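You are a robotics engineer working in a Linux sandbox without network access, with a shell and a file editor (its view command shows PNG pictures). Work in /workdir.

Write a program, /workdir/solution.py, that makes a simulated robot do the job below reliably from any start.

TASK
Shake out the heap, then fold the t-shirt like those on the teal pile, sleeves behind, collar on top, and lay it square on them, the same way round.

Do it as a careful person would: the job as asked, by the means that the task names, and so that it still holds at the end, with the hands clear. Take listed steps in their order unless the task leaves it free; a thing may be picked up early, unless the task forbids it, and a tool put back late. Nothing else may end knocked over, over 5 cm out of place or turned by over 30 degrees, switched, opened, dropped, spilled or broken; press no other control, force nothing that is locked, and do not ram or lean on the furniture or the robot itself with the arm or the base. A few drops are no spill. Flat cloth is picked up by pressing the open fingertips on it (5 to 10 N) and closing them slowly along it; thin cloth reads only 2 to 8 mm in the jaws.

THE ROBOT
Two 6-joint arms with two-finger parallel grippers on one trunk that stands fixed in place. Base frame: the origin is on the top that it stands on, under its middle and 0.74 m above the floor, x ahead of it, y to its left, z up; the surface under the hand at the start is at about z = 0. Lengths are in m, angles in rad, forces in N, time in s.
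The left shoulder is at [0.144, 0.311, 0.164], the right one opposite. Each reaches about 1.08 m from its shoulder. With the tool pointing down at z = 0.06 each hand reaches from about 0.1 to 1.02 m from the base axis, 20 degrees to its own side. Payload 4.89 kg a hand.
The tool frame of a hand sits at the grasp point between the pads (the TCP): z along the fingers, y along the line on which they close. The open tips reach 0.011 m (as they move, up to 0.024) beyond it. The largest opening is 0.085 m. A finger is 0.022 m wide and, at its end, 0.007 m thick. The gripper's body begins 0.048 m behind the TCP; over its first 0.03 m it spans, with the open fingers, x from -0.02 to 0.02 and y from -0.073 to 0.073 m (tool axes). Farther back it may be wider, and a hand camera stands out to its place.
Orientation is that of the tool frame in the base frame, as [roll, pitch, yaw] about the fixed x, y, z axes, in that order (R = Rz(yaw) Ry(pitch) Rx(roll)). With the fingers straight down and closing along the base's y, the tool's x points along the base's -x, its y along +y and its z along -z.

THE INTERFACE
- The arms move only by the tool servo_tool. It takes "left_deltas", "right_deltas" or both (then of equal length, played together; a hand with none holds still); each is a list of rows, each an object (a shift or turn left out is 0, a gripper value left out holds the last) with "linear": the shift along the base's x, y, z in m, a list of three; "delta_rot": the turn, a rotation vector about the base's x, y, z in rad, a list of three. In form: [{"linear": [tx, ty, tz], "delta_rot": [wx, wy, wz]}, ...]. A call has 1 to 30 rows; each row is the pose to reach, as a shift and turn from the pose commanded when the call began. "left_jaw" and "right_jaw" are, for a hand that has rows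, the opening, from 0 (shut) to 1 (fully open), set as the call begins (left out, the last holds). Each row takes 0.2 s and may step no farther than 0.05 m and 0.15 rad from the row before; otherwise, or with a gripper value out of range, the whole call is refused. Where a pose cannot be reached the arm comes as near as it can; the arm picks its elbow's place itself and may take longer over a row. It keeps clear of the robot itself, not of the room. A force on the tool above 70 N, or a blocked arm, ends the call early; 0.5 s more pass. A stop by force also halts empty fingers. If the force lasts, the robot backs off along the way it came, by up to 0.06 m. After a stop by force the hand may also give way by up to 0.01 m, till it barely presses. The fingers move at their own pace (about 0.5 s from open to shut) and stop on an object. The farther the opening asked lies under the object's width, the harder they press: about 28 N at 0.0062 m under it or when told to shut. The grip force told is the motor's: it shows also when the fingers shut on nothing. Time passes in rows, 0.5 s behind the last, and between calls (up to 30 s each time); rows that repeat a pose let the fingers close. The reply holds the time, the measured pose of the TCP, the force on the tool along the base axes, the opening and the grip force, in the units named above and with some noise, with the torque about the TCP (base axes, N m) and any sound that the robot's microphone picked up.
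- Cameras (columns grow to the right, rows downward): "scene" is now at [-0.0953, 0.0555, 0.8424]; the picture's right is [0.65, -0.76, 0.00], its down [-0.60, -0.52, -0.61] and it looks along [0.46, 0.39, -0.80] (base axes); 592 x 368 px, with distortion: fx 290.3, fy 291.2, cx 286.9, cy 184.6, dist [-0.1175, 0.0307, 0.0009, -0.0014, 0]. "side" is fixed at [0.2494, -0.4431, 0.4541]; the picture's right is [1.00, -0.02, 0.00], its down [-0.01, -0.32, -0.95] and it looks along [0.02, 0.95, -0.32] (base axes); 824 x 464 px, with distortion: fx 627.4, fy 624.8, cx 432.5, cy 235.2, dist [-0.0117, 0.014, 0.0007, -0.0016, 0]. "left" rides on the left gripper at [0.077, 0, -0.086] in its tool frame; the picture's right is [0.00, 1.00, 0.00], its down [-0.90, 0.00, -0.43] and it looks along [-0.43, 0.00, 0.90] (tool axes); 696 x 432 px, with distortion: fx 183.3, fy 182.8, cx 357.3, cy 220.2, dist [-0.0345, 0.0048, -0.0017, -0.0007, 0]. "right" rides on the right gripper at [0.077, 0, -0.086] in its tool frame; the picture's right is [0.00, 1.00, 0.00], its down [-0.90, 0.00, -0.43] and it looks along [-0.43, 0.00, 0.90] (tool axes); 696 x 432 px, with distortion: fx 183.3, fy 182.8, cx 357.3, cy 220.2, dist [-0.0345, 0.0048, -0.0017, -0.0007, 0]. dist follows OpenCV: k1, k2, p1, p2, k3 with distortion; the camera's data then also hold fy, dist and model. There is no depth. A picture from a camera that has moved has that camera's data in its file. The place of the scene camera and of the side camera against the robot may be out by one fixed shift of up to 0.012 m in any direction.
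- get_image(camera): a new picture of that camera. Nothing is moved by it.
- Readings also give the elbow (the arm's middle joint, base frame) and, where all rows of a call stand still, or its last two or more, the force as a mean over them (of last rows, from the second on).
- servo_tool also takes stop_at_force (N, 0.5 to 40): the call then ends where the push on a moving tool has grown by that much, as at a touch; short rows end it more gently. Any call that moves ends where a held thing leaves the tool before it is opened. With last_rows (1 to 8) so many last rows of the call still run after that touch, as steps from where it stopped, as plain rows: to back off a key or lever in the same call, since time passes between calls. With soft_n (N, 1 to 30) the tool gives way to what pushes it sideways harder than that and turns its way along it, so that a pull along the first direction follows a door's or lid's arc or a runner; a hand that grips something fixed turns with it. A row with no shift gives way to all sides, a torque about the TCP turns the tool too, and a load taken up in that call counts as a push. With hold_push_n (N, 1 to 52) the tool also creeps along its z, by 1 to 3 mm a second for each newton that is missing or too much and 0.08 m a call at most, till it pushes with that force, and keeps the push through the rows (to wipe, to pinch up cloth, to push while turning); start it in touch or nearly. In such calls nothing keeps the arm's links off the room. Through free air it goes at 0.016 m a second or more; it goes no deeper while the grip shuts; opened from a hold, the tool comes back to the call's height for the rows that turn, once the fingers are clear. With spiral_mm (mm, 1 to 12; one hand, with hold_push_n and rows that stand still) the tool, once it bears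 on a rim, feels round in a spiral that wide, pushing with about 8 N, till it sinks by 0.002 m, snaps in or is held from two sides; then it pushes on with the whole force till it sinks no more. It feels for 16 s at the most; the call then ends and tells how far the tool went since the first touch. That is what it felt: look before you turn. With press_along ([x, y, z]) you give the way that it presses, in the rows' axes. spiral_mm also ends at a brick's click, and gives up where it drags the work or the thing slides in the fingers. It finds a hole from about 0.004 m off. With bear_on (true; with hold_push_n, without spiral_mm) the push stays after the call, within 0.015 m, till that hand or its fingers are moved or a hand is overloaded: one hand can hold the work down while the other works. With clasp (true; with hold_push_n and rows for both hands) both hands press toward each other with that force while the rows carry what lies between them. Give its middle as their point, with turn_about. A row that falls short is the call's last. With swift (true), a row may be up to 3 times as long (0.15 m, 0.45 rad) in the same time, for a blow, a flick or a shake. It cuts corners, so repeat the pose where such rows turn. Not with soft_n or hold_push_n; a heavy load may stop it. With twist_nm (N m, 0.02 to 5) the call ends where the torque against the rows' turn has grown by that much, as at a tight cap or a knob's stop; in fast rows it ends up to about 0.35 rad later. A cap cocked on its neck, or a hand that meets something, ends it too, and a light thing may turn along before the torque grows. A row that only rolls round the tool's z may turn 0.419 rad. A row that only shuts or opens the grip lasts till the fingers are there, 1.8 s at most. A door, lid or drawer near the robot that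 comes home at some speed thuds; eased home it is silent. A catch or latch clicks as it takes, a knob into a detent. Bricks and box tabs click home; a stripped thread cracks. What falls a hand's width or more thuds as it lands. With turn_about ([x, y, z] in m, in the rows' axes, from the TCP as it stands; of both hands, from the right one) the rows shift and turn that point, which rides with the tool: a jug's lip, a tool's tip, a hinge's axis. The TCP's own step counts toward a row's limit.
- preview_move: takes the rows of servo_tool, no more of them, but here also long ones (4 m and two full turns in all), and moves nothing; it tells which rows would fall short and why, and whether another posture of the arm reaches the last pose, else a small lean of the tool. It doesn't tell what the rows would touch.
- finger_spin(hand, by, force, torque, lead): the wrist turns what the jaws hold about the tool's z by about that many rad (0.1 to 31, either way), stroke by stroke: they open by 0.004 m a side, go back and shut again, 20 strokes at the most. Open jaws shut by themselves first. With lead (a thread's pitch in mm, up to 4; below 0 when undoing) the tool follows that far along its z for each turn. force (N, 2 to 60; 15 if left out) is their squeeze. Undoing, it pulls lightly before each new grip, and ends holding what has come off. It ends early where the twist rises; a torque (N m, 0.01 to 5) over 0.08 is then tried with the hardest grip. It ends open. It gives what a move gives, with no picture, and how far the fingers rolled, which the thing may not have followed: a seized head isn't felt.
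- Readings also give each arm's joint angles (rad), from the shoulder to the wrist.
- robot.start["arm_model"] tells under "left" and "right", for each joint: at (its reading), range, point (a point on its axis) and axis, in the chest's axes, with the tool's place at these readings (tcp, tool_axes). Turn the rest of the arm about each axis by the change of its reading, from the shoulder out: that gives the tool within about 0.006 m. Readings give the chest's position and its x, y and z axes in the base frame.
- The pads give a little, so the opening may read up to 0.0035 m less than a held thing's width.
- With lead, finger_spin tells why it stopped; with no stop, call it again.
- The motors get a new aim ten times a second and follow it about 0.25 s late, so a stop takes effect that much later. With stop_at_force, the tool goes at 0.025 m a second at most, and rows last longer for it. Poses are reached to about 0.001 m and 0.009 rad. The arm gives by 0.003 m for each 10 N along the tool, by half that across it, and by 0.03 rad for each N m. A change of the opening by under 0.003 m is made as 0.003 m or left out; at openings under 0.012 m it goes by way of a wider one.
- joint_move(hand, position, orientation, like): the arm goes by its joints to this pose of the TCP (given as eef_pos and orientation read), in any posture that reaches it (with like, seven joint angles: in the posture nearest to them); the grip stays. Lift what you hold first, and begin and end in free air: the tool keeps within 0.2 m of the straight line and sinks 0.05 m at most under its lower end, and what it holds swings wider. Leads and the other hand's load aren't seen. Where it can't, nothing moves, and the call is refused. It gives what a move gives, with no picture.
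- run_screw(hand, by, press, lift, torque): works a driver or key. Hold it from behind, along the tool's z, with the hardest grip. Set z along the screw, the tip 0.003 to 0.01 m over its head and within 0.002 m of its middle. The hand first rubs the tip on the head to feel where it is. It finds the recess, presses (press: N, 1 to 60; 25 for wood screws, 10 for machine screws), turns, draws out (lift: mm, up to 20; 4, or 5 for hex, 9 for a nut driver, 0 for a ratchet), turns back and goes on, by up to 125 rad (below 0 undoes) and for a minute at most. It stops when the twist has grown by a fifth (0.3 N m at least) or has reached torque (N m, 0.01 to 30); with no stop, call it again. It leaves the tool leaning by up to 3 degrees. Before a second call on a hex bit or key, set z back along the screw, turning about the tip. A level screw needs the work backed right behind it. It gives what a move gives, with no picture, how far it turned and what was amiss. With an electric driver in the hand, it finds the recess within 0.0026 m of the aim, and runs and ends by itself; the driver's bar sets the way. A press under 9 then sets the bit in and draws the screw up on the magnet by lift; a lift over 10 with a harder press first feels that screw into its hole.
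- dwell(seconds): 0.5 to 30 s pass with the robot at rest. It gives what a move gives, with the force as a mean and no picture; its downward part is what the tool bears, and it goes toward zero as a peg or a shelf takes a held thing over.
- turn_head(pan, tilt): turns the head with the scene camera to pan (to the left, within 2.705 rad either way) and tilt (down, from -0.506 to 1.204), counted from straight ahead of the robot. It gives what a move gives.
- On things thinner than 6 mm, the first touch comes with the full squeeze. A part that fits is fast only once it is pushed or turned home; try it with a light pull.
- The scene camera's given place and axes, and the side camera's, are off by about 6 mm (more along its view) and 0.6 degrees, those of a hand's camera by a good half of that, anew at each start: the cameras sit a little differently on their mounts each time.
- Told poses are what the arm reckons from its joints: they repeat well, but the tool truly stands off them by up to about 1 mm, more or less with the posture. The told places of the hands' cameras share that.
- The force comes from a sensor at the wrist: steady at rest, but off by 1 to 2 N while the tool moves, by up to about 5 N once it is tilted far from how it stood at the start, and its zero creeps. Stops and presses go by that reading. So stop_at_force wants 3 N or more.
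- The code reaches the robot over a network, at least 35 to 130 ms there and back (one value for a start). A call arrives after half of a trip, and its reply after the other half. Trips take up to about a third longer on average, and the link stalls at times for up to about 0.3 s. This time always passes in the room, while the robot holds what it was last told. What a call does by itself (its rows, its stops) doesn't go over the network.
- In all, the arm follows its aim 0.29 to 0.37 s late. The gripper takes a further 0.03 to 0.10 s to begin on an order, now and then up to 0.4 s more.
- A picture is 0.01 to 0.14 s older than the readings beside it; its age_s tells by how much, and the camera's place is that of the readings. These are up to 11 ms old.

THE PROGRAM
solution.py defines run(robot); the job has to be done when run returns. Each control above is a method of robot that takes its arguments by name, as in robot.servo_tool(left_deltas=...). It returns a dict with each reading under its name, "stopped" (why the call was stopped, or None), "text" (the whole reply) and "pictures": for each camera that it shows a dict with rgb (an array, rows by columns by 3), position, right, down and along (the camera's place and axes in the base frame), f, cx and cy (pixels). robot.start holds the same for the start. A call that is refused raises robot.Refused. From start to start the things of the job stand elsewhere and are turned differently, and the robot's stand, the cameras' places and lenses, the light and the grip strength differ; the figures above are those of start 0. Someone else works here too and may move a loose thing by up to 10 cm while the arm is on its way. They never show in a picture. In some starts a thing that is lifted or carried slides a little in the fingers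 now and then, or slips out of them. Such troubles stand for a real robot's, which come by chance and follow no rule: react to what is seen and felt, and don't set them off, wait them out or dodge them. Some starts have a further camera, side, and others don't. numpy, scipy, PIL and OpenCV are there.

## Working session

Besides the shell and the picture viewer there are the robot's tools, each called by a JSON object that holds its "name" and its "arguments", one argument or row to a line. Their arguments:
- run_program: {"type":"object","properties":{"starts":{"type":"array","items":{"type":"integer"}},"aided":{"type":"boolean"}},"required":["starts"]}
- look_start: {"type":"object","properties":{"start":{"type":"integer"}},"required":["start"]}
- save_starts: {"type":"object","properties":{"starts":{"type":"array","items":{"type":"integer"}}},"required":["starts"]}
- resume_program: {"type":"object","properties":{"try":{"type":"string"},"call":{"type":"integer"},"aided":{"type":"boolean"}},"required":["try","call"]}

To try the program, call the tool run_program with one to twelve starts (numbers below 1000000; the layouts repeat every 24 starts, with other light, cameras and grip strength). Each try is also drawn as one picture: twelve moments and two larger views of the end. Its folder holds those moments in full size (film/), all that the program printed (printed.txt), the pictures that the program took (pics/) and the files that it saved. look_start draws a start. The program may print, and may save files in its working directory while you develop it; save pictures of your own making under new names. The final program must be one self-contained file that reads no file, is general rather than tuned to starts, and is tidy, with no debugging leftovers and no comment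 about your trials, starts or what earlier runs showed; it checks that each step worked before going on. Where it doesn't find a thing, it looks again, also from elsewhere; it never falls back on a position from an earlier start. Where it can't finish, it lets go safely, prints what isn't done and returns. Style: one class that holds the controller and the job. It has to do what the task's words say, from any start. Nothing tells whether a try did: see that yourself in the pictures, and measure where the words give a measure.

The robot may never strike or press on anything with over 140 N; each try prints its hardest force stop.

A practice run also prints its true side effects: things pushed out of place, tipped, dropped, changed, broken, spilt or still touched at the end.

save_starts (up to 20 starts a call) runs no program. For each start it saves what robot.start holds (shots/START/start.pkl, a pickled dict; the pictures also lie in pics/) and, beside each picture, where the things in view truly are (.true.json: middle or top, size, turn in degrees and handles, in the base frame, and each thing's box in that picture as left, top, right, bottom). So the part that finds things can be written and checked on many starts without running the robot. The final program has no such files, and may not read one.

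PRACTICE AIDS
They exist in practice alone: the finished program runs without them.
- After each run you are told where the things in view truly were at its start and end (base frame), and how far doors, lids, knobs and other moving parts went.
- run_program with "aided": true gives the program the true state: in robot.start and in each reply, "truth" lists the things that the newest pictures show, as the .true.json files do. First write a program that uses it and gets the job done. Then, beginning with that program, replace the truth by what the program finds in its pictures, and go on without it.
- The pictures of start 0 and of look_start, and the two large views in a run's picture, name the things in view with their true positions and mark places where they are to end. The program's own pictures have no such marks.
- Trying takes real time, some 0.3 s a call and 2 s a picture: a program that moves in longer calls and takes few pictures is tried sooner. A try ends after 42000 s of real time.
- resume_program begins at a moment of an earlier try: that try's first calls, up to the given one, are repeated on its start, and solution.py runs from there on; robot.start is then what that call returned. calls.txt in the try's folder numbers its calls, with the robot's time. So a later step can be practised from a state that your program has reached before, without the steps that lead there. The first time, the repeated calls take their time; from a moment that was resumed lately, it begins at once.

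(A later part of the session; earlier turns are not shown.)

View /workdir/view/a.png

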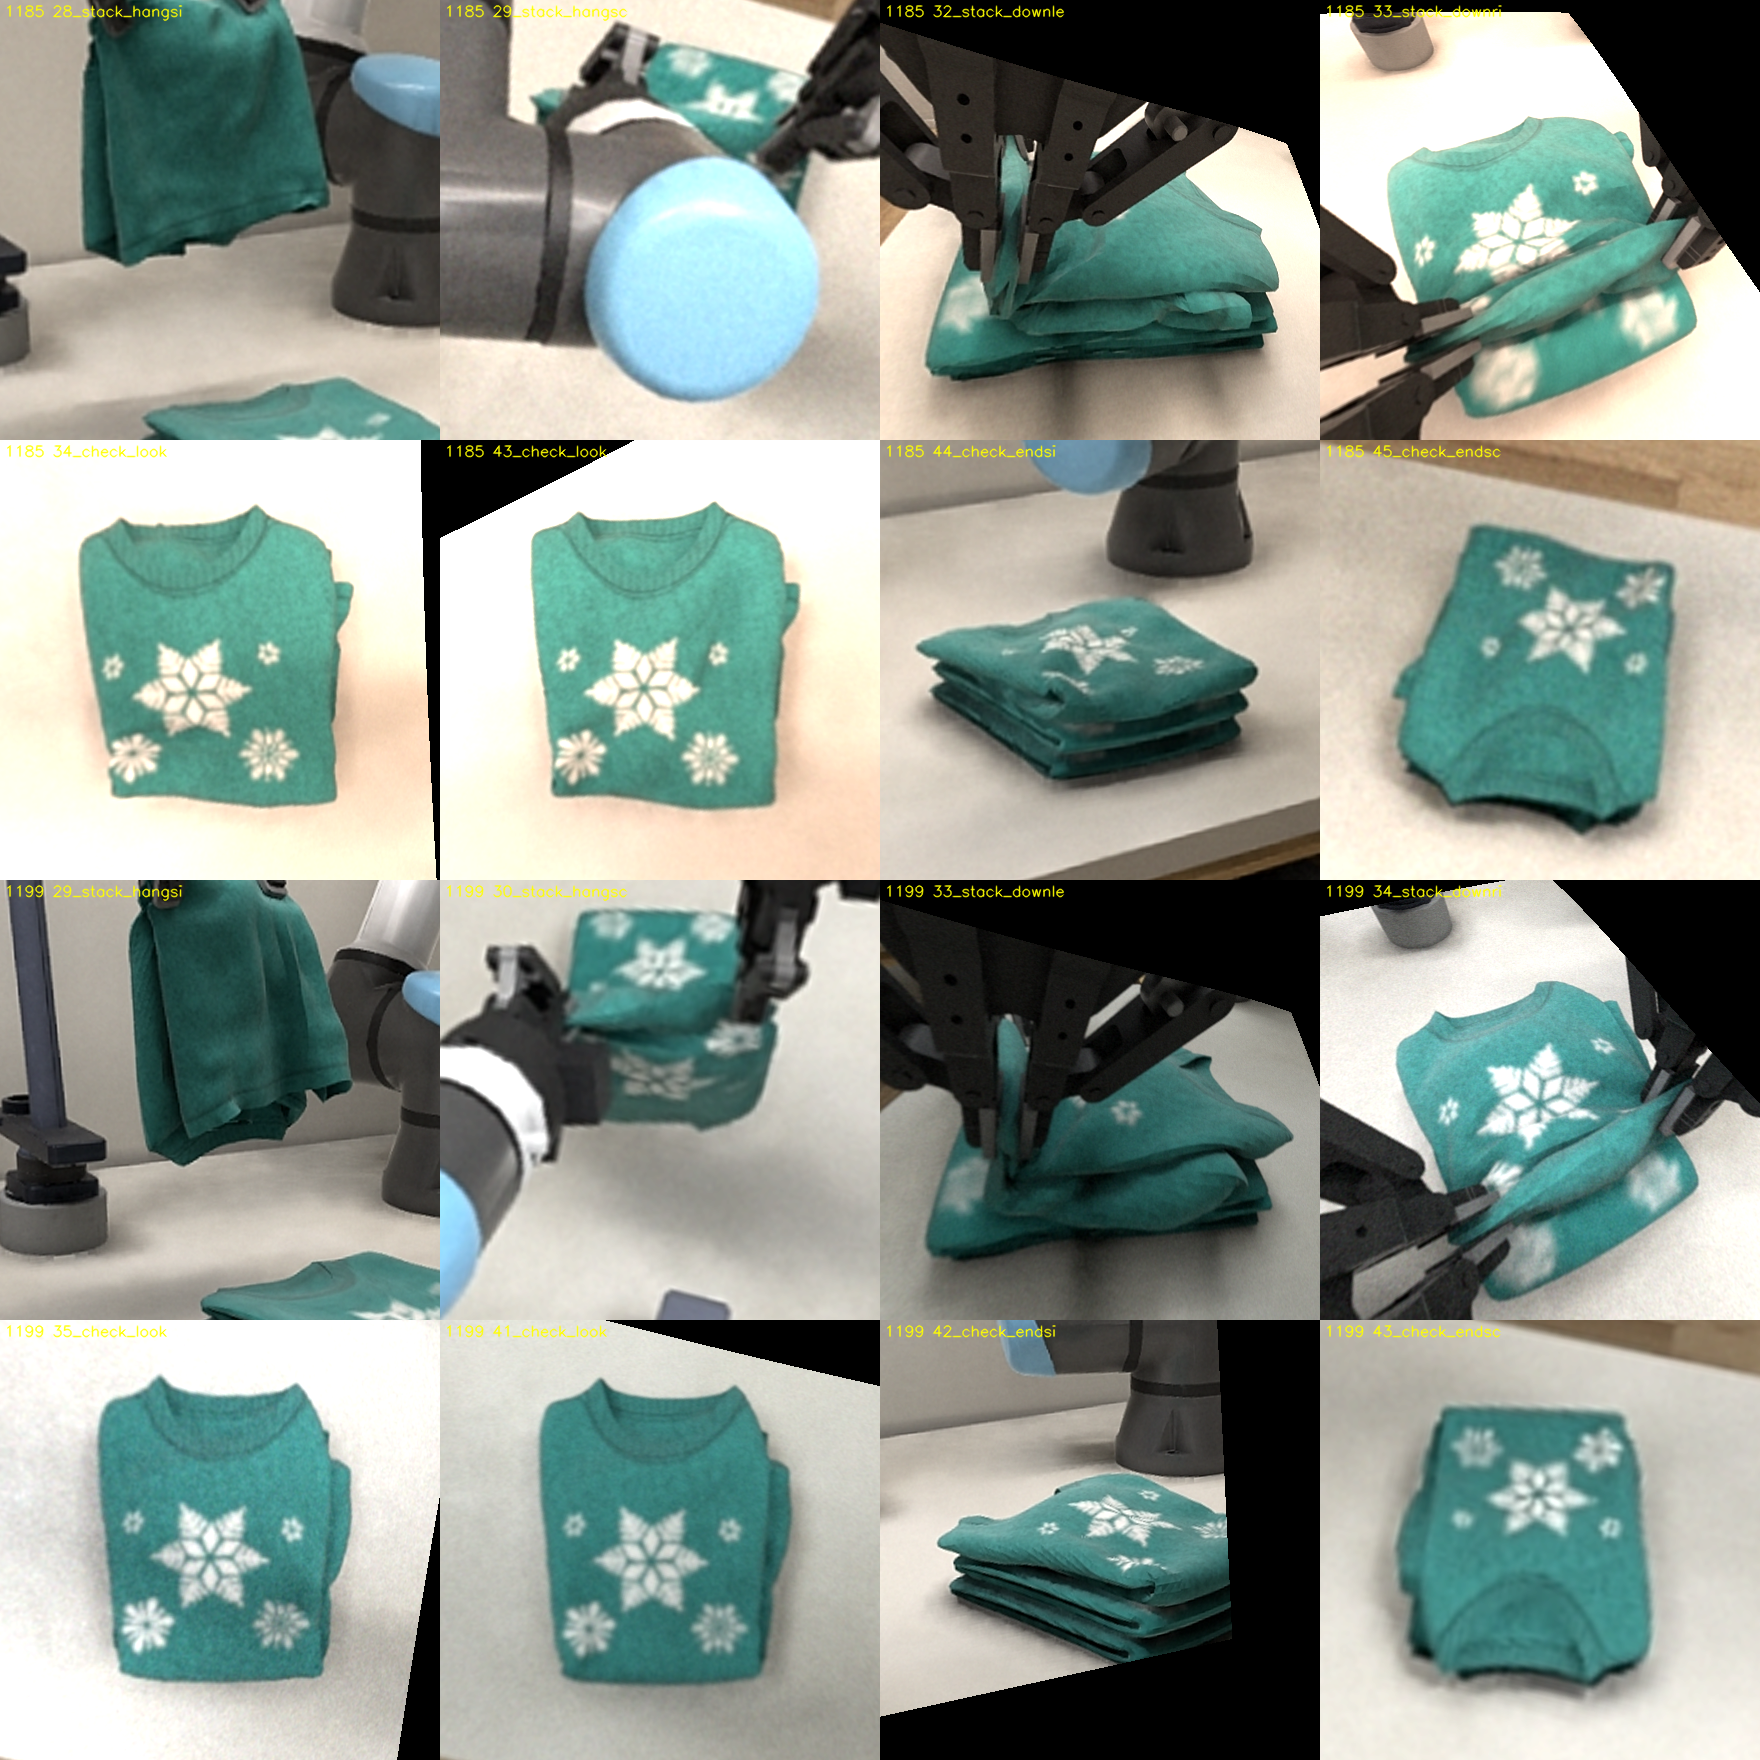

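```bash
cd /workdir && wc -l src/*.py && cat src/a_model.py src/b_see.py
```

```text
  199 src/a_model.py
  373 src/b_see.py
  228 src/c_move.py
  269 src/d_plan.py
  255 src/e_job.py
  106 src/z_dev.py
    4 src/zz_var.py
 1434 total
"""Shakes out a t-shirt, folds it like those on the pile and lays it square on them."""
from contextlib import suppress
from functools import partial

import cv2
import numpy as np
from scipy import ndimage, optimize, stats
from scipy.spatial.distance import cdist
from scipy.spatial.transform import Rotation

HANDS = ("left", "right")
OTHER = {"left": "right", "right": "left"}
SIDE = {"left": 1.0, "right": -1.0}
PAIR = np.array([[1, 1], [1, -1]])          # times a point: it and its mirror image
SHOULDER = np.array([0.06, 0.42, 0.164])    # where the left arm's first two axes meet
HOME = {hand: np.array([0.42, 0.45 * SIDE[hand], 0.4, 0, 0, 0]) for hand in HANDS}
TIP = 0.024                                 # from the TCP to the shut fingertips
HOVER = np.array([0, 0, 0.085, 0, 0, 0])    # from a pinch to the pose that it is approached from
CELL = 0.002                                # grid of the plan views
WIDTH = 0.315                               # the shirt's body lying flat
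PRINTED = 0.0007                            # area of print that tells the shirt's front from its back
PATIENCE = 1500                             # time after which the shirt is not spread out anew
PACKET = 0.03                               # thickness of the folded shirt
INSET = 0.019                               # from an edge of the cloth to its pinch
TOUCH = -0.002                              # height of the tips' pose where open fingers bear on cloth
FOOTINGS = (((0.06, 0.42), 0.075), ((0.06, -0.42), 0.075), ((0.0, 0.0), 0.06))  # the robot on the table
ON_TABLE = np.array([(0.06, 0.45), (0.06, -0.45), (-0.052, 0), (0.3, 0)])  # points that lie within its edges
BEND = np.array([0.012, 0.005])             # cloth that a side fold takes up at the sleeve and at the hem
NARROWER = np.array([0.003, 0.027])         # than the pile there: folds spring open, and the hem must lie hidden
DRAG = 0.017                                # about how far shutting fingers draw the shirt toward them
SKEW = 0.012                                # turn of a laid packet toward the side that was folded first
SWERVE = 0.08                               # turn of a held packet for each rad that one hand leans ahead of the other

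# Half of the flat shirt's outline, as (distance from the collar, distance from the centre line).
PATTERN = np.array([(0.008, 0), (0, 0.047), (0.115, 0.255), (0.185, 0.205), (0.175, 0.157), (0.44, 0.157), (0.44, 0)])

# How the shirt hangs from two hands, as (distance between them when it is taut, length that hangs down).
BY_CUFFS, BY_HEM, BY_SHOULDERS = (0.39, 0.34), (0.27, 0.44), (0.11, 0.44)

# Ways up and down for hanging cloth, as (distance along the way, height).
LIFT_BY_HEM = ((0, TOUCH), (0.05, 0.16), (0.11, 0.33), (0.15, 0.49))
LIFT_BY_FOLD = ((0, TOUCH), (0.035, 0.08), (0.1, 0.16), (0.17, 0.245), (0.18, 0.32))
LAY_BY_HEM = ((-0.47, 0.49), (-0.47, 0.43), (-0.33, 0.27), (-0.235, 0.185), (-0.14, 0.10), (-0.04, 0.03), (0, 0.012))
LAY_BY_FOLD = ((-0.223, 0.28), (-0.218, 0.215), (-0.166, 0.158), (-0.1, 0.099), (-0.042, 0.061), (0, 0.04))

# How far a laid shirt may lie off its place, as (toward its hem, to the left, turned).
SCATTER = ((-0.012, 0.004, -0.02), (0.026, -0.012, 0.07))

# Spots of the print on a folded shirt, from its middle toward the collar and to the left.
PRINT_SPOTS = np.array([(-0.03, 0), (-0.075, 0.045), (-0.075, -0.045), (-0.01, 0.045), (-0.01, -0.045)])


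class ShirtFolder:
    """A hand's pose is [x, y, z, yaw, lean_x, lean_y]: the place of its fingertips, its turn
    about the vertical, and the direction and angle in which the wrist leans over."""

    def __init__(self, robot):
        self.robot = robot
        self.state = robot.start
        self.table = None
        self.pile = None
        self.mounts = {}
        self.place = None       # where the shirt is folded, as (middle, heading of its hem)
        self.shirt = None       # where it should lie now, in the same form
        self.paths = None       # of the hands, while they hold cloth
        self.held = []          # where they last let go of it

    # ---------------------------------------------------------------- geometry

    @staticmethod
    def unit(angle):
        return np.stack([np.cos(angle), np.sin(angle)], -1)

    @staticmethod
    def angle(vector):
        return np.arctan2(vector[..., 1], vector[..., 0])

    @staticmethod
    def wrap(angle):
        return (angle + np.pi) % (2 * np.pi) - np.pi

    def axes(self, heading):
        """Rows: the direction of a heading and the direction to its left."""
        return np.stack([self.unit(heading), self.unit(heading + np.pi / 2)], -2)

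    @staticmethod
    def to_segment(points, a, b):
        a, d = np.asarray(a, float), np.subtract(b, a)
        t = np.clip(((points - a) * d).sum(-1) / (d * d).sum(-1), 0, 1)
        return np.linalg.norm(points - a - t[..., None] * d, axis=-1)

    def to_box(self, points, box):
        """Distance in plan from a box (centre, heading, size); negative inside."""
        d = np.abs((points[..., :2] - box["centre"]) @ self.axes(box["heading"]).T) - box["size"] / 2
        return np.linalg.norm(np.maximum(d, 0), axis=-1) + np.minimum(d.max(-1), 0)

    # ---------------------------------------------------------------- model of the robot

    @staticmethod
    def frame(poses):
        """TCP and tool axes (as columns) of poses."""
        flat = poses.reshape(-1, 6)
        c, s, o = np.cos(flat[:, 3]), np.sin(flat[:, 3]), np.zeros(len(flat))
        upright = np.stack([-c, -s, o, -s, c, o, o, o, o - 1], -1).reshape(-1, 3, 3)
        lean = Rotation.from_rotvec(np.stack([-flat[:, 5], flat[:, 4], o], -1)).as_matrix()
        rot = (lean @ upright).reshape(poses.shape[:-1] + (3, 3))
        return poses[..., :3] - TIP * rot[..., 2], rot

    def pose(self, hand):
        rot = Rotation.from_euler("xyz", self.state[hand + "_orientation"]).as_matrix()
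        up = -rot[:, 2]
        lean = up[:2] / np.sinc(np.arccos(min(up[2], 1.0)) / np.pi)
        upright = Rotation.from_rotvec([lean[1], -lean[0], 0]).as_matrix() @ rot
        joints = self.state[hand + "_joint angles"]
        near = SIDE[hand] * (joints[-1] - joints[0])
        yaw = near + self.wrap(self.angle(-upright[:2, 0]) - near)
        return np.r_[self.state[hand + "_eef_pos"] + TIP * rot[:, 2], yaw, lean]

    RADII = np.array([0.062] * 2 + [0.05] * 4 + [0.062] * 3 + [0.042] * 4 + [0.045] * 8
                     + [0.032, 0.032, 0.028, 0.028, 0.025, 0.02, 0.02], "f4")

    def arm(self, hand, poses):
        """Joint angles, the wrist's distance from the base axis, and spheres that fill the arm:
        0-1 shoulder, 2-5 upper arm, 6-8 elbow, 9-12 forearm, 13-16 wrist, 17-27 hand."""
        mirror = np.array([1, SIDE[hand], 1])
        tcp, rot = self.frame(poses)
        tcp, x, y, z = tcp * mirror, rot[..., 0] * mirror, rot[..., 1] * mirror * SIDE[hand], rot[..., 2] * mirror
        wrist = tcp - 0.242 * z
        radius = np.linalg.norm((wrist - SHOULDER)[..., :2], axis=-1)
        azimuth = self.angle(wrist - SHOULDER) + np.arcsin(np.minimum(0.134 / radius, 1))
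        u = np.stack([np.cos(azimuth), np.sin(azimuth), 0 * azimuth], -1)
        v = np.stack([-u[..., 1], u[..., 0], u[..., 2]], -1)
        a = np.cross(z, v)
        a /= np.maximum(np.linalg.norm(a, axis=-1, keepdims=True), 1e-6)
        joint = wrist - 0.1 * a
        out, rise = ((joint - SHOULDER) * u).sum(-1), joint[..., 2] - SHOULDER[2]
        stretch = np.hypot(out, rise)
        q3 = np.arccos(np.clip((stretch ** 2 - 0.425 ** 2 - 0.392 ** 2) / (2 * 0.425 * 0.392), -1, 1))
        q2 = np.arctan2(out, rise) - np.arctan2(0.392 * np.sin(q3), 0.425 + 0.392 * np.cos(q3))
        q5 = np.arccos(np.clip((z * v).sum(-1), -1, 1))
        near = SIDE[hand] * poses[..., 3] - azimuth
        q6 = near + self.wrap(np.arctan2(-(a * y).sum(-1), -(a * x).sum(-1)) - near)
        upper = 0.425 * (np.sin(q2)[..., None] * u + np.cos(q2)[..., None] * [0, 0, 1])
        elbow, knuckle = SHOULDER + upper, joint + 0.134 * v
        spheres = [SHOULDER - k * v for k in (0.08, 0.145)]
        spheres += [SHOULDER + k * upper - 0.138 * v for k in (0.2, 0.4, 0.6, 0.8)]
        spheres += [elbow - k * v for k in (0.145, 0.08, 0.02)]
        spheres += [elbow + k * (knuckle - elbow) - 0.007 * v for k in (0.2, 0.4, 0.6, 0.8)]
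        spheres += [knuckle - k * v for k in (-0.01, 0.06)] + [joint + k * a for k in (-0.015, 0.045)]
        spheres += [tcp - k * z for k in (0.255, 0.2, 0.15, 0.105)]
        spheres += [tcp - 0.07 * z + k * y for k in (-0.035, 0.035)]
        spheres += [tcp - 0.097 * z + 0.078 * x + k * y for k in (-0.012, 0.012)] + [tcp - 0.1 * z - 0.05 * x]
        spheres += [tcp - 0.025 * z + k * y for k in (-0.04, 0.04)]
        joints = {"q1": -azimuth, "q2": q2, "q3": q3, "q5": q5, "q6": q6, "radius": radius, "stretch": stretch}
        return joints, np.stack(spheres, -2) * mirror

    def gap(self, first, a, second, b):
        """Least gap between the spheres a of one set and the spheres b of another."""
        p, q = first[..., a, :], second[..., b, :]
        square = (p * p).sum(-1)[..., :, None] + (q * q).sum(-1)[..., None, :] - 2 * p @ np.swapaxes(q, -1, -2)
        return (np.sqrt(np.maximum(square, 0)) - self.RADII[a, None] - self.RADII[b]).min((-1, -2))

    def slack(self, hand, poses):
        """How far poses keep from the arm's limits, the robot's body and the room; and the spheres."""
        q, s = self.arm(hand, poses)
        r, part = self.RADII, np.s_
        limits = [0.2 * (2.9 - abs(q["q1"])), 0.2 * (q["q2"] + 1.55), 0.2 * (2.76 - q["q3"]),
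                  0.1 * (1.3 - abs(q["q5"] - np.pi / 2)), 0.2 * (3.0 - abs(q["q6"])),
                  q["radius"] - 0.16, 0.812 - q["stretch"],
                  *((self.to_segment(s[..., 13:, :], [0.06, y, 0], [0.06, y, 0.17]) - r[13:]).min(-1) - 0.105 for y in (0.42, -0.42)),
                  self.gap(s, part[17:], s, part[:2]) - 0.025, self.gap(s, part[17:], s, part[2:6]) - 0.07,
                  self.gap(s, part[13:17], s, part[:6]) - 0.034,
                  (self.to_segment(s, [0.008, 0, 0], [-0.17, 0, 0.83]) - r).min(-1) - 0.035,
                  (self.to_segment(s[..., 13:, :], [-0.03, 0, 0.06], [0.03, 0, 0.06]) - r[13:]).min(-1) - 0.045,
                  (s[..., 9:26, 2] - r[9:26]).min(-1) + 0.003]
        hanging = s[..., :9, :] - poses[..., None, :3]
        hanging[..., 2] = np.maximum(hanging[..., 2], 0)
        limits.append((np.linalg.norm(hanging, axis=-1) - r[:9]).min(-1) - 0.03)
        if self.table:
            for normal, offset, wall in self.table:
                beyond = s[..., :2] @ normal + r - offset
                room = -2 * (0.028 + beyond) if wall else np.maximum(0.18 - beyond, s[..., 2] - r - 0.33)
                limits.append(room[..., 6:].min(-1))
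        if self.pile:
            over = s[..., 13:26, 2] - self.pile["top"]
            beside = np.maximum(self.to_box(s[..., 13:26, :], self.pile), 0)
            limits.append((np.hypot(beside, np.maximum(over, 0)) - r[13:26]).min(-1) - 0.005)
            limits.append(np.maximum(self.to_box(poses, self.pile) - 0.04, 5 * (poses[..., 2] - self.pile["top"]) + 0.04))
        return np.min(limits, 0), s

    def apart(self, first, second):
        """The same for the two arms against each other."""
        return np.min([self.gap(first, np.s_[:21], second, np.s_[:]) - 0.034, self.gap(first, np.s_[21:], second, np.s_[:21]) - 0.034,
                       2 * self.gap(first, np.s_[21:], second, np.s_[21:]) - 0.016], 0)

    @staticmethod
    def strain(slack):
        """Cost of a slack: small in the last 2.5 cm, steep beyond the limit."""
        return 0.5 * np.clip(1 - slack / 0.025, 0, 1) ** 2 + np.where(slack < 0, 3 - 400 * slack, 0)

    # ---------------------------------------------------------------- pictures

    @staticmethod
    def project(picture, points):
        """Pixel of each point, and whether it lies in the picture."""
        d = points - picture["position"]
        depth = d @ picture["along"]
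        x, y = (d @ picture[k] / np.maximum(depth, 1e-3) for k in ("right", "down"))
        k1, k2, p1, p2, k3 = picture.get("dist", np.zeros(5))
        r2 = x * x + y * y
        radial = 1 + r2 * (k1 + r2 * (k2 + r2 * k3))
        u = picture["f"] * (x * radial + 2 * p1 * x * y + p2 * (r2 + 2 * x * x)) + picture["cx"]
        v = picture.get("fy", picture["f"]) * (y * radial + p1 * (r2 + 2 * y * y) + 2 * p2 * x * y) + picture["cy"]
        rows, columns = picture["rgb"].shape[:2]
        inside = (depth > 0.01) & (r2 < 6) & (u > 1) & (u < columns - 2) & (v > 1) & (v < rows - 2)
        return np.where(inside, u, -1), np.where(inside, v, -1), inside

    @staticmethod
    def remount(picture, error):
        """The picture with its camera shifted and turned a little, in the camera's own axes."""
        axes = np.array([picture[key] for key in ("right", "down", "along")])
        right, down, along = Rotation.from_rotvec(error[3:]).as_matrix() @ axes
        return dict(picture, position=picture["position"] + error[:3] @ axes, right=right, down=down, along=along)

    def hidden(self, eye, points, spheres, radii):
        """Whether a sphere stands between the eye (..., 3) and each of the points (n, 3)."""
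        rays = points - eye[..., None, :]
        rays /= np.linalg.norm(rays, axis=-1, keepdims=True)
        centres = spheres - eye[..., None, :]
        tangent = np.sqrt(np.maximum((centres ** 2).sum(-1) - radii ** 2, 1e-6))
        return (rays @ np.swapaxes(centres, -1, -2) > tangent[..., None, :]).any(-1)

    def screens(self, hand, poses, own_camera):
        """Spheres and radii of an arm as far as it can block a view."""
        spheres, radii = self.arm(hand, poses)[1], self.RADII + 0.012
        radii[2:6] += 0.008
        tcp, rot = self.frame(poses)
        fingers = [tcp + z * rot[..., 2] + y * rot[..., 1] for z in (-0.02, -0.005, 0.008) for y in (-0.048, 0.048)]
        base = [tcp * 0 + [0.06, 0.42 * SIDE[hand], z] for z in (0.02, 0.1, 0.17)]
        keep = np.r_[:23] if own_camera else np.r_[:28]
        if own_camera:
            radii[19:23] = 0.04, 0.04, 0.028, 0.028
        return (np.concatenate([spheres[..., keep, :], np.stack(fingers + base, -2)], -2),
                np.r_[radii[keep], [0.016] * 6, [0.08] * 3])

    def picture(self, camera):
        picture = dict(self.robot.get_image(camera=camera)["pictures"][camera])
        for key in ("position", "right", "down", "along"):
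            picture[key] = np.asarray(picture[key], float)
        parts = [self.screens(hand, self.pose(hand), hand == camera) for hand in HANDS]
        pole = np.linspace([0.03, 0, 0.03], [-0.09, 0, 0.45], 9)
        picture["screens"] = (np.concatenate([parts[0][0], parts[1][0], pole]),
< truncated lines 262-343 >
...rt(-areas) if areas[k] >= least]

    @staticmethod
    def hull(mask):
        corners = cv2.convexHull(cv2.findNonZero(mask.astype("u1")))
        return cv2.fillConvexPoly(np.zeros(mask.shape, "u1"), corners, 1) > 0

    def box_round(self, points):
        """The least box round points."""
        heading = np.radians(cv2.minAreaRect((points * 1000).astype("f4"))[2])
        local = points @ self.axes(heading).T
        low, high = local.min(0), local.max(0)
        return {"centre": (low + high) / 2 @ self.axes(heading), "heading": heading, "size": high - low + CELL}

    def fit_box(self, points, heading, span=(0.12, 0.75)):
        """A box round points, lined up with their sides over a span of their length."""
        for _ in range(3):
            along, across = (points @ self.axes(heading).T).T
            middle, stations = (along.min() + along.max()) / 2, along.min() + np.ptp(along) * np.linspace(*span, 12)
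            edges = np.array([np.percentile(across[abs(along - s) < 0.006], (0, 100)) for s in stations])
            slope, offset = np.polyfit(stations - middle, edges.mean(1), 1)
            centre, heading = np.array([middle, offset]) @ self.axes(heading), heading + slope
        return {"centre": centre, "heading": heading, "size": np.array([np.ptp(along), np.ptp(edges, axis=1).mean()])}

    def find_things(self, pictures):
        """Rough places of the pile, which is square and shows its print, and of the heap."""
        votes, looks = 0, 0
        for picture in pictures:
            grid, colours, seen = self.plan_view(picture, (0.3, 0), 1.1, 0.03, 0.005)
            votes, looks = votes + self.teal(colours, seen), looks + seen
        cloth = ndimage.binary_closing((votes > 0.45 * looks) & (self.on_table(grid) > -0.02))
        found = []
        for blob in self.blobs(grid, cloth, 0.003):
            filled = ndimage.binary_fill_holes(blob)
            box = self.box_round(grid[filled])
            likeness = filled.sum() * 0.005 ** 2 / box["size"].prod() + 2 * (1 - blob.sum() / filled.sum())
            found.append((likeness - 4 * abs(box["size"] - 0.21).max(), box["centre"]))
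        found.sort(key=lambda item: -item[0])
        return [centre for _, centre in found]

    def measure_pile(self, picture, centre, top):
        """The pile as a box that heads toward its collar, which lies away from the print."""
        grid, colours, seen = self.plan_view(picture, centre, 0.26, top - 0.005)
        cloth = ndimage.binary_opening(self.teal(colours, seen), iterations=2)
        blobs = self.blobs(grid, cloth, 0.015)
        if not blobs:
            return None
        blob = min(blobs, key=lambda b: np.linalg.norm(grid[b].mean(0) - centre))
        whole = self.hull(blob)
        box = self.box_round(grid[whole])
        printed = ndimage.binary_erosion(whole, iterations=8) & seen & ~cloth
        if printed.sum() < 100 or box["size"].max() > 0.3 or (ndimage.binary_dilation(whole) & ~seen).sum() > 400:
            return None
        away = self.angle(box["centre"] - grid[printed].mean(0))
        heading = away + self.wrap(4 * (box["heading"] - away)) / 4
        return dict(self.fit_box(grid[whole], heading), top=top, picture=picture)

    def find_print(self, picture, z):
        """The spots of the pile's print, where a picture shows them on a level, and how well, up to 1."""
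        def patch(source, spot, reach, level):
            _, colours, seen = self.plan_view(source, spot, reach, level, 0.001)
            return cv2.GaussianBlur(colours[..., 0], (0, 0), 2), seen
        spots = self.pile["centre"] + PRINT_SPOTS @ self.axes(self.pile["heading"])
        found, scores = [], []
        for spot in spots:
            wide, seen = patch(picture, spot, 0.0575, z)
            fit = cv2.matchTemplate(wide, patch(self.pile["picture"], spot, 0.0275, self.pile["top"])[0], cv2.TM_CCOEFF_NORMED)
            fit = cv2.resize(fit, None, fx=5, fy=5, interpolation=cv2.INTER_CUBIC)
            shift = np.unravel_index(fit.argmax(), fit.shape) - (np.array(fit.shape) - 1) / 2
            found.append(spot + 0.0002 * shift)
            scores.append(fit.max() * (seen.mean() > 0.9))
        return spots, np.array(found), np.array(scores)

    def shows_print(self, picture, z, within):
        """Whether a picture shows most of the pile's print on a level, that near to where it was."""
        spots, found, scores = self.find_print(picture, z)
        return np.sum((scores > 0.65) & (np.linalg.norm(found - spots, axis=1) < within)) >= 3

    def aside(self, picture, shape):
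        """How far the top shirt's shoulders lie left of the pile's, by its print and by what juts out of the outline."""
        *places, scores = self.find_print(picture, self.pile["top"] + PACKET)
        spots, found, outline = ((points - self.pile["centre"]) @ self.axes(self.pile["heading"]).T @ [1, 1j]
                                 for points in (*places, shape["points"]))
        good, across = scores > 0.65, outline.imag[abs(outline.real - 0.05) < 0.03]
        if good.sum() < 4:
            return 0.0
        fit = np.linalg.lstsq(np.vander(spots[good], 2), found[good], rcond=None)[0]
        return (np.polyval(fit, 0.07).imag + across.min() + across.max()) / 2

    def fit_mounts(self, views):
        """How the hand cameras truly sit, and the height of the pile, from views (hand, picture) of its print."""
        top, sightings = self.pile["top"], []
        for hand, picture in views:
            spots, found, scores = self.find_print(picture, top)
            pixels = np.array(self.project(picture, np.c_[found, [top] * len(found)])[:2])
            sightings.append((HANDS.index(hand), picture, pixels, scores > 0.85))
        spread = np.r_[[0.0035, 0.0035, 0.005, 0.006, 0.006, 0.006] * 2, [0.03] * (1 + spots.size)]

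        def misfit(x):
            x = x * spread
            points = np.c_[spots + x[13:].reshape(-1, 2), [top + x[12]] * len(spots)]
            errors = [(self.project(self.remount(picture, x[6 * k:6 * k + 6]), points)[:2] - pixels)[:, good].ravel()
                      for k, picture, pixels, good in sightings]
            return np.concatenate([*errors, 0.4 * x / spread])
        fit = optimize.least_squares(misfit, np.zeros(len(spread)), loss="soft_l1", f_scale=0.8)
        if abs(fit.x[:12]).max() > 4 or fit.fun.std() > 1:
            return None
        x = fit.x * spread
        return {"left": x[:6], "right": x[6:12]}, top + x[12]

    @staticmethod
    def shape(grid, mask):
        """The points of a mask, how deep each lies within it, and its area."""
        return {"points": grid[mask], "depth": (ndimage.distance_transform_edt(mask)[mask] - 0.5) * CELL, "area": mask.sum() * CELL ** 2}

    def outline(self, pictures, centre, z):
        """The shirt on the table, later pictures filling in what earlier ones hide:
        its shape, how much print shows, and where it runs out of sight."""
        cloth = seen = np.False_
        for picture in pictures:
            grid, colours, clear = self.plan_view(picture, centre, 0.42, z)
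            clear &= self.on_table(grid) > -0.05
            teal, eye = self.teal(colours, clear), picture["position"]
            for level in np.linspace(0, self.pile["top"], 4):
                teal &= self.to_box(eye[:2] + (grid - eye[:2]) * (eye[2] - level) / (eye[2] - z), self.pile) > 0.008
            cloth, seen = cloth | (teal & ~seen), seen | clear
        blobs = self.blobs(grid, ndimage.binary_opening(cloth), 0.01)
        if not blobs:
            return None
        bridged = cv2.morphologyEx(blobs[0].astype("u1"), cv2.MORPH_CLOSE, cv2.getStructuringElement(cv2.MORPH_ELLIPSE, (13, 13)))
        whole = ndimage.binary_fill_holes(bridged)
        printed = whole & seen & ~cloth
        seen[[0, -1]], seen[:, [0, -1]] = False, False
        return dict(self.shape(grid, whole), print=printed.sum() * CELL ** 2, cut=grid[ndimage.binary_dilation(whole) & ~seen])

    def outermost(self, shape, heading, inset=INSET):
        """The point farthest toward a heading that lies that far within the outline."""
        inner = shape["points"][shape["depth"] >= inset - CELL / 4]
        reach = inner @ self.unit(heading)
        return inner[reach > reach.max() - 0.0015].mean(0)

    def find_grips(self, shape):
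        """Two corners to shake the shirt by, each as its pinch and outward heading, and how it will hang from them.

        In a heap they are the right-angled corners that lie farthest apart. Once it has opened, one of them
        should lie away from where it was last held, and the ends of a straight edge like the hem come first."""
        points, rim = shape["points"][shape["depth"] < 0.05], shape["points"][shape["depth"] < CELL]
        rim = rim[self.crowding(rim, 0.012) == 0]
        distance, span = cdist(rim, points), cdist(rim, rim)
        small, large, wide = ((distance < r).sum(1) * CELL ** 2 / (np.pi * r * r) for r in (0.013, 0.026, 0.05))
        blunt = np.maximum(large - 0.31, 0) + np.maximum(large - small + 0.02, 0)
        score, hems = span - 0.12 * (blunt[:, None] + blunt), np.zeros(span.shape, bool)
        if shape["area"] > 0.045 and self.held:
            free = np.minimum(self.to_segment(rim, *self.held), 0.2)
            tips = (wide < 0.35) & (large <= np.where(span < 0.04, large, 1).min(1))
            for i, j in np.argwhere(tips[:, None] & tips & (span > 0.7 * WIDTH) & (span < 1.05 * WIDTH)):
                hems[i, j] = cdist(np.linspace(rim[i], rim[j], 12), rim).min(1).max() < 0.02
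            score += 1.5 * np.maximum(free[:, None], free) + 0.35 * hems
        pair = np.unravel_index(score.argmax(), score.shape)
        headings = [self.angle(rim[k] - points[distance[k] < 0.026].mean(0)) for k in pair]
        return [(rim[k] - 0.024 * self.unit(a), a) for k, a in zip(pair, headings)], BY_HEM if hems[pair] else BY_CUFFS

    def find_hem(self, shape, expected):
        """The end of an outline that is most like the lower body: its heading, and how like, up to 1."""
        def likeness(heading):
            local = shape["points"] @ self.axes(heading).T
            band = local[local[:, 0] > np.percentile(local[:, 0], 99) - 0.14, 1]
            inside = abs(band - np.median(band)) < WIDTH / 2
            return inside.sum() / (0.143 * WIDTH / CELL ** 2 + (~inside).sum())
        headings = np.arange(-np.pi, np.pi, 0.04)
        scores = np.array([likeness(heading) for heading in headings])
        peaks = scores == ndimage.maximum_filter1d(scores, 15, mode="wrap")
        best = np.where(peaks, scores + 0.03 * np.maximum(np.cos(headings - expected), 0), -1).argmax()
        return headings[best], scores[best]

    def centre_line(self, shape, heading):
        """The flat shirt's middle, heading and length, from its side edges and the points of its collar."""
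        for _ in range(2):
            local = shape["points"] @ self.axes(heading).T
            stations = np.percentile(local[:, 0], 99) - np.arange(0.05, 0.17, 0.02)
            edges = np.array([np.percentile(local[abs(local[:, 0] - s) < 0.005, 1], (0, 100)) for s in stations])
            lower = np.array([stations.mean(), np.median(edges.mean(1))]) @ self.axes(heading)
            heading += np.polyfit(stations, edges.mean(1), 1)[0]
        local = (shape["points"] - lower) @ self.axes(heading).T
        tips = [local[np.where(abs(local[:, 1] - sign * 0.05) < 0.04, 0.2 * sign * local[:, 1] - local[:, 0], -1).argmax()]
                for sign in (1, -1)]
        neck = lower + np.mean(tips, 0) @ self.axes(heading)
        length = np.percentile(local[:, 0], 99.5) - np.mean(tips, 0)[0]
        heading = self.angle(lower - neck)
        return neck + length / 2 * self.unit(heading), heading, length

    def flatness(self, shape, neck, heading):
        """The area that an outline lacks of the flat shirt's trunk or has beyond the shirt, and its shorter sleeve's reach.

        A full shoulder counts as reach: the sleeve then lies on top, while one beneath rounds the shoulder off."""
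        local = (shape["points"] - neck) @ self.axes(heading).T
        cells = np.clip(np.round(local / CELL).astype(int) + 200, 0, 499)
        found, pattern = np.zeros((2, 500, 500), "u1")
        found[cells[:, 0], cells[:, 1]] = 1
        for sign in (1, -1):
            cv2.fillPoly(pattern, [np.round(PATTERN * [1, sign] / CELL + 200).astype("i4")[:, ::-1]], 1)
        steps = (np.arange(500) - 200) * CELL
        trunk = pattern & (abs(steps) < WIDTH / 2) & (steps[:, None] < 0.4)
        lacking = ndimage.binary_erosion(trunk, iterations=8) & ~ndimage.binary_dilation(found)
        beyond = found & ~ndimage.binary_dilation(pattern, iterations=10)
        reach = np.outer([1, -1], local[:, 1]) + np.maximum(0.085 - 0.7 * local[:, 0], 0)
        return (lacking.sum() + beyond.sum()) * CELL ** 2, reach.max(1).min()

    def find_end(self, shape, box):
        """Two pinches side by side at the end of the folded shirt that a box round it heads for."""
        axes = self.axes(box["heading"])
        local = (shape["points"] - box["centre"]) @ axes.T
        sides = np.array([1, -1]) * np.clip(box["size"][1] / 2 - 0.025, 0.052, 0.065)
        along = np.mean([local[abs(local[:, 1] - side) < 0.004, 0].max() for side in sides]) - INSET
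        return box["centre"] + np.c_[[along] * 2, sides] @ axes

    def drift(self, before, after, sign):
        """How much more than DRAG the shirt has slid toward a side between two pictures, as a line over its length."""
        middle, axes = self.shirt[0], self.axes(self.shirt[1]) * [[1], [sign]]
        depths, clear = [], True
        for picture in (before, after):
            grid, colours, seen = self.plan_view(picture, middle, 0.32)
            cloth = self.teal(colours, seen)
            depths.append(ndimage.distance_transform_edt(cloth) - ndimage.distance_transform_edt(~cloth) - cloth + 0.5)
            clear &= ndimage.binary_erosion(seen, iterations=10)
        local = (grid - middle) @ axes.T
        rim = clear & (abs(depths[0]) < 1) & (abs(local + [0, 0.05]) < [0.25, 0.13]).all(-1) & (self.to_box(grid, self.pile) > 0.04)

        def misfit(x):
            shift = np.c_[[x[2]] * rim.sum(), DRAG / CELL + x[1] + x[0] * local[rim][:, 0] / 0.2] @ axes
            return np.r_[ndimage.map_coordinates(depths[1], (np.argwhere(rim) + shift).T, order=1), [1.5, 1, 1] * x]
        return optimize.least_squares(misfit, np.zeros(3), loss="soft_l1").x[:2] * CELL / [0.2, 1]

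    def fold_edge(self, shape, middle, heading, stations):
        """How far the left edge of a shape lies from a centre line, at stations along that line."""
        local = (shape["points"] - middle) @ self.axes(heading).T
        along = np.linspace(local[:, 0].min() + 0.08, local[:, 0].max() - 0.06, 12)
        edge = [local[abs(local[:, 0] - s) < 0.005, 1].max() for s in along]
        return np.polyval(tuple(stats.siegelslopes(edge, along)), stations)
```

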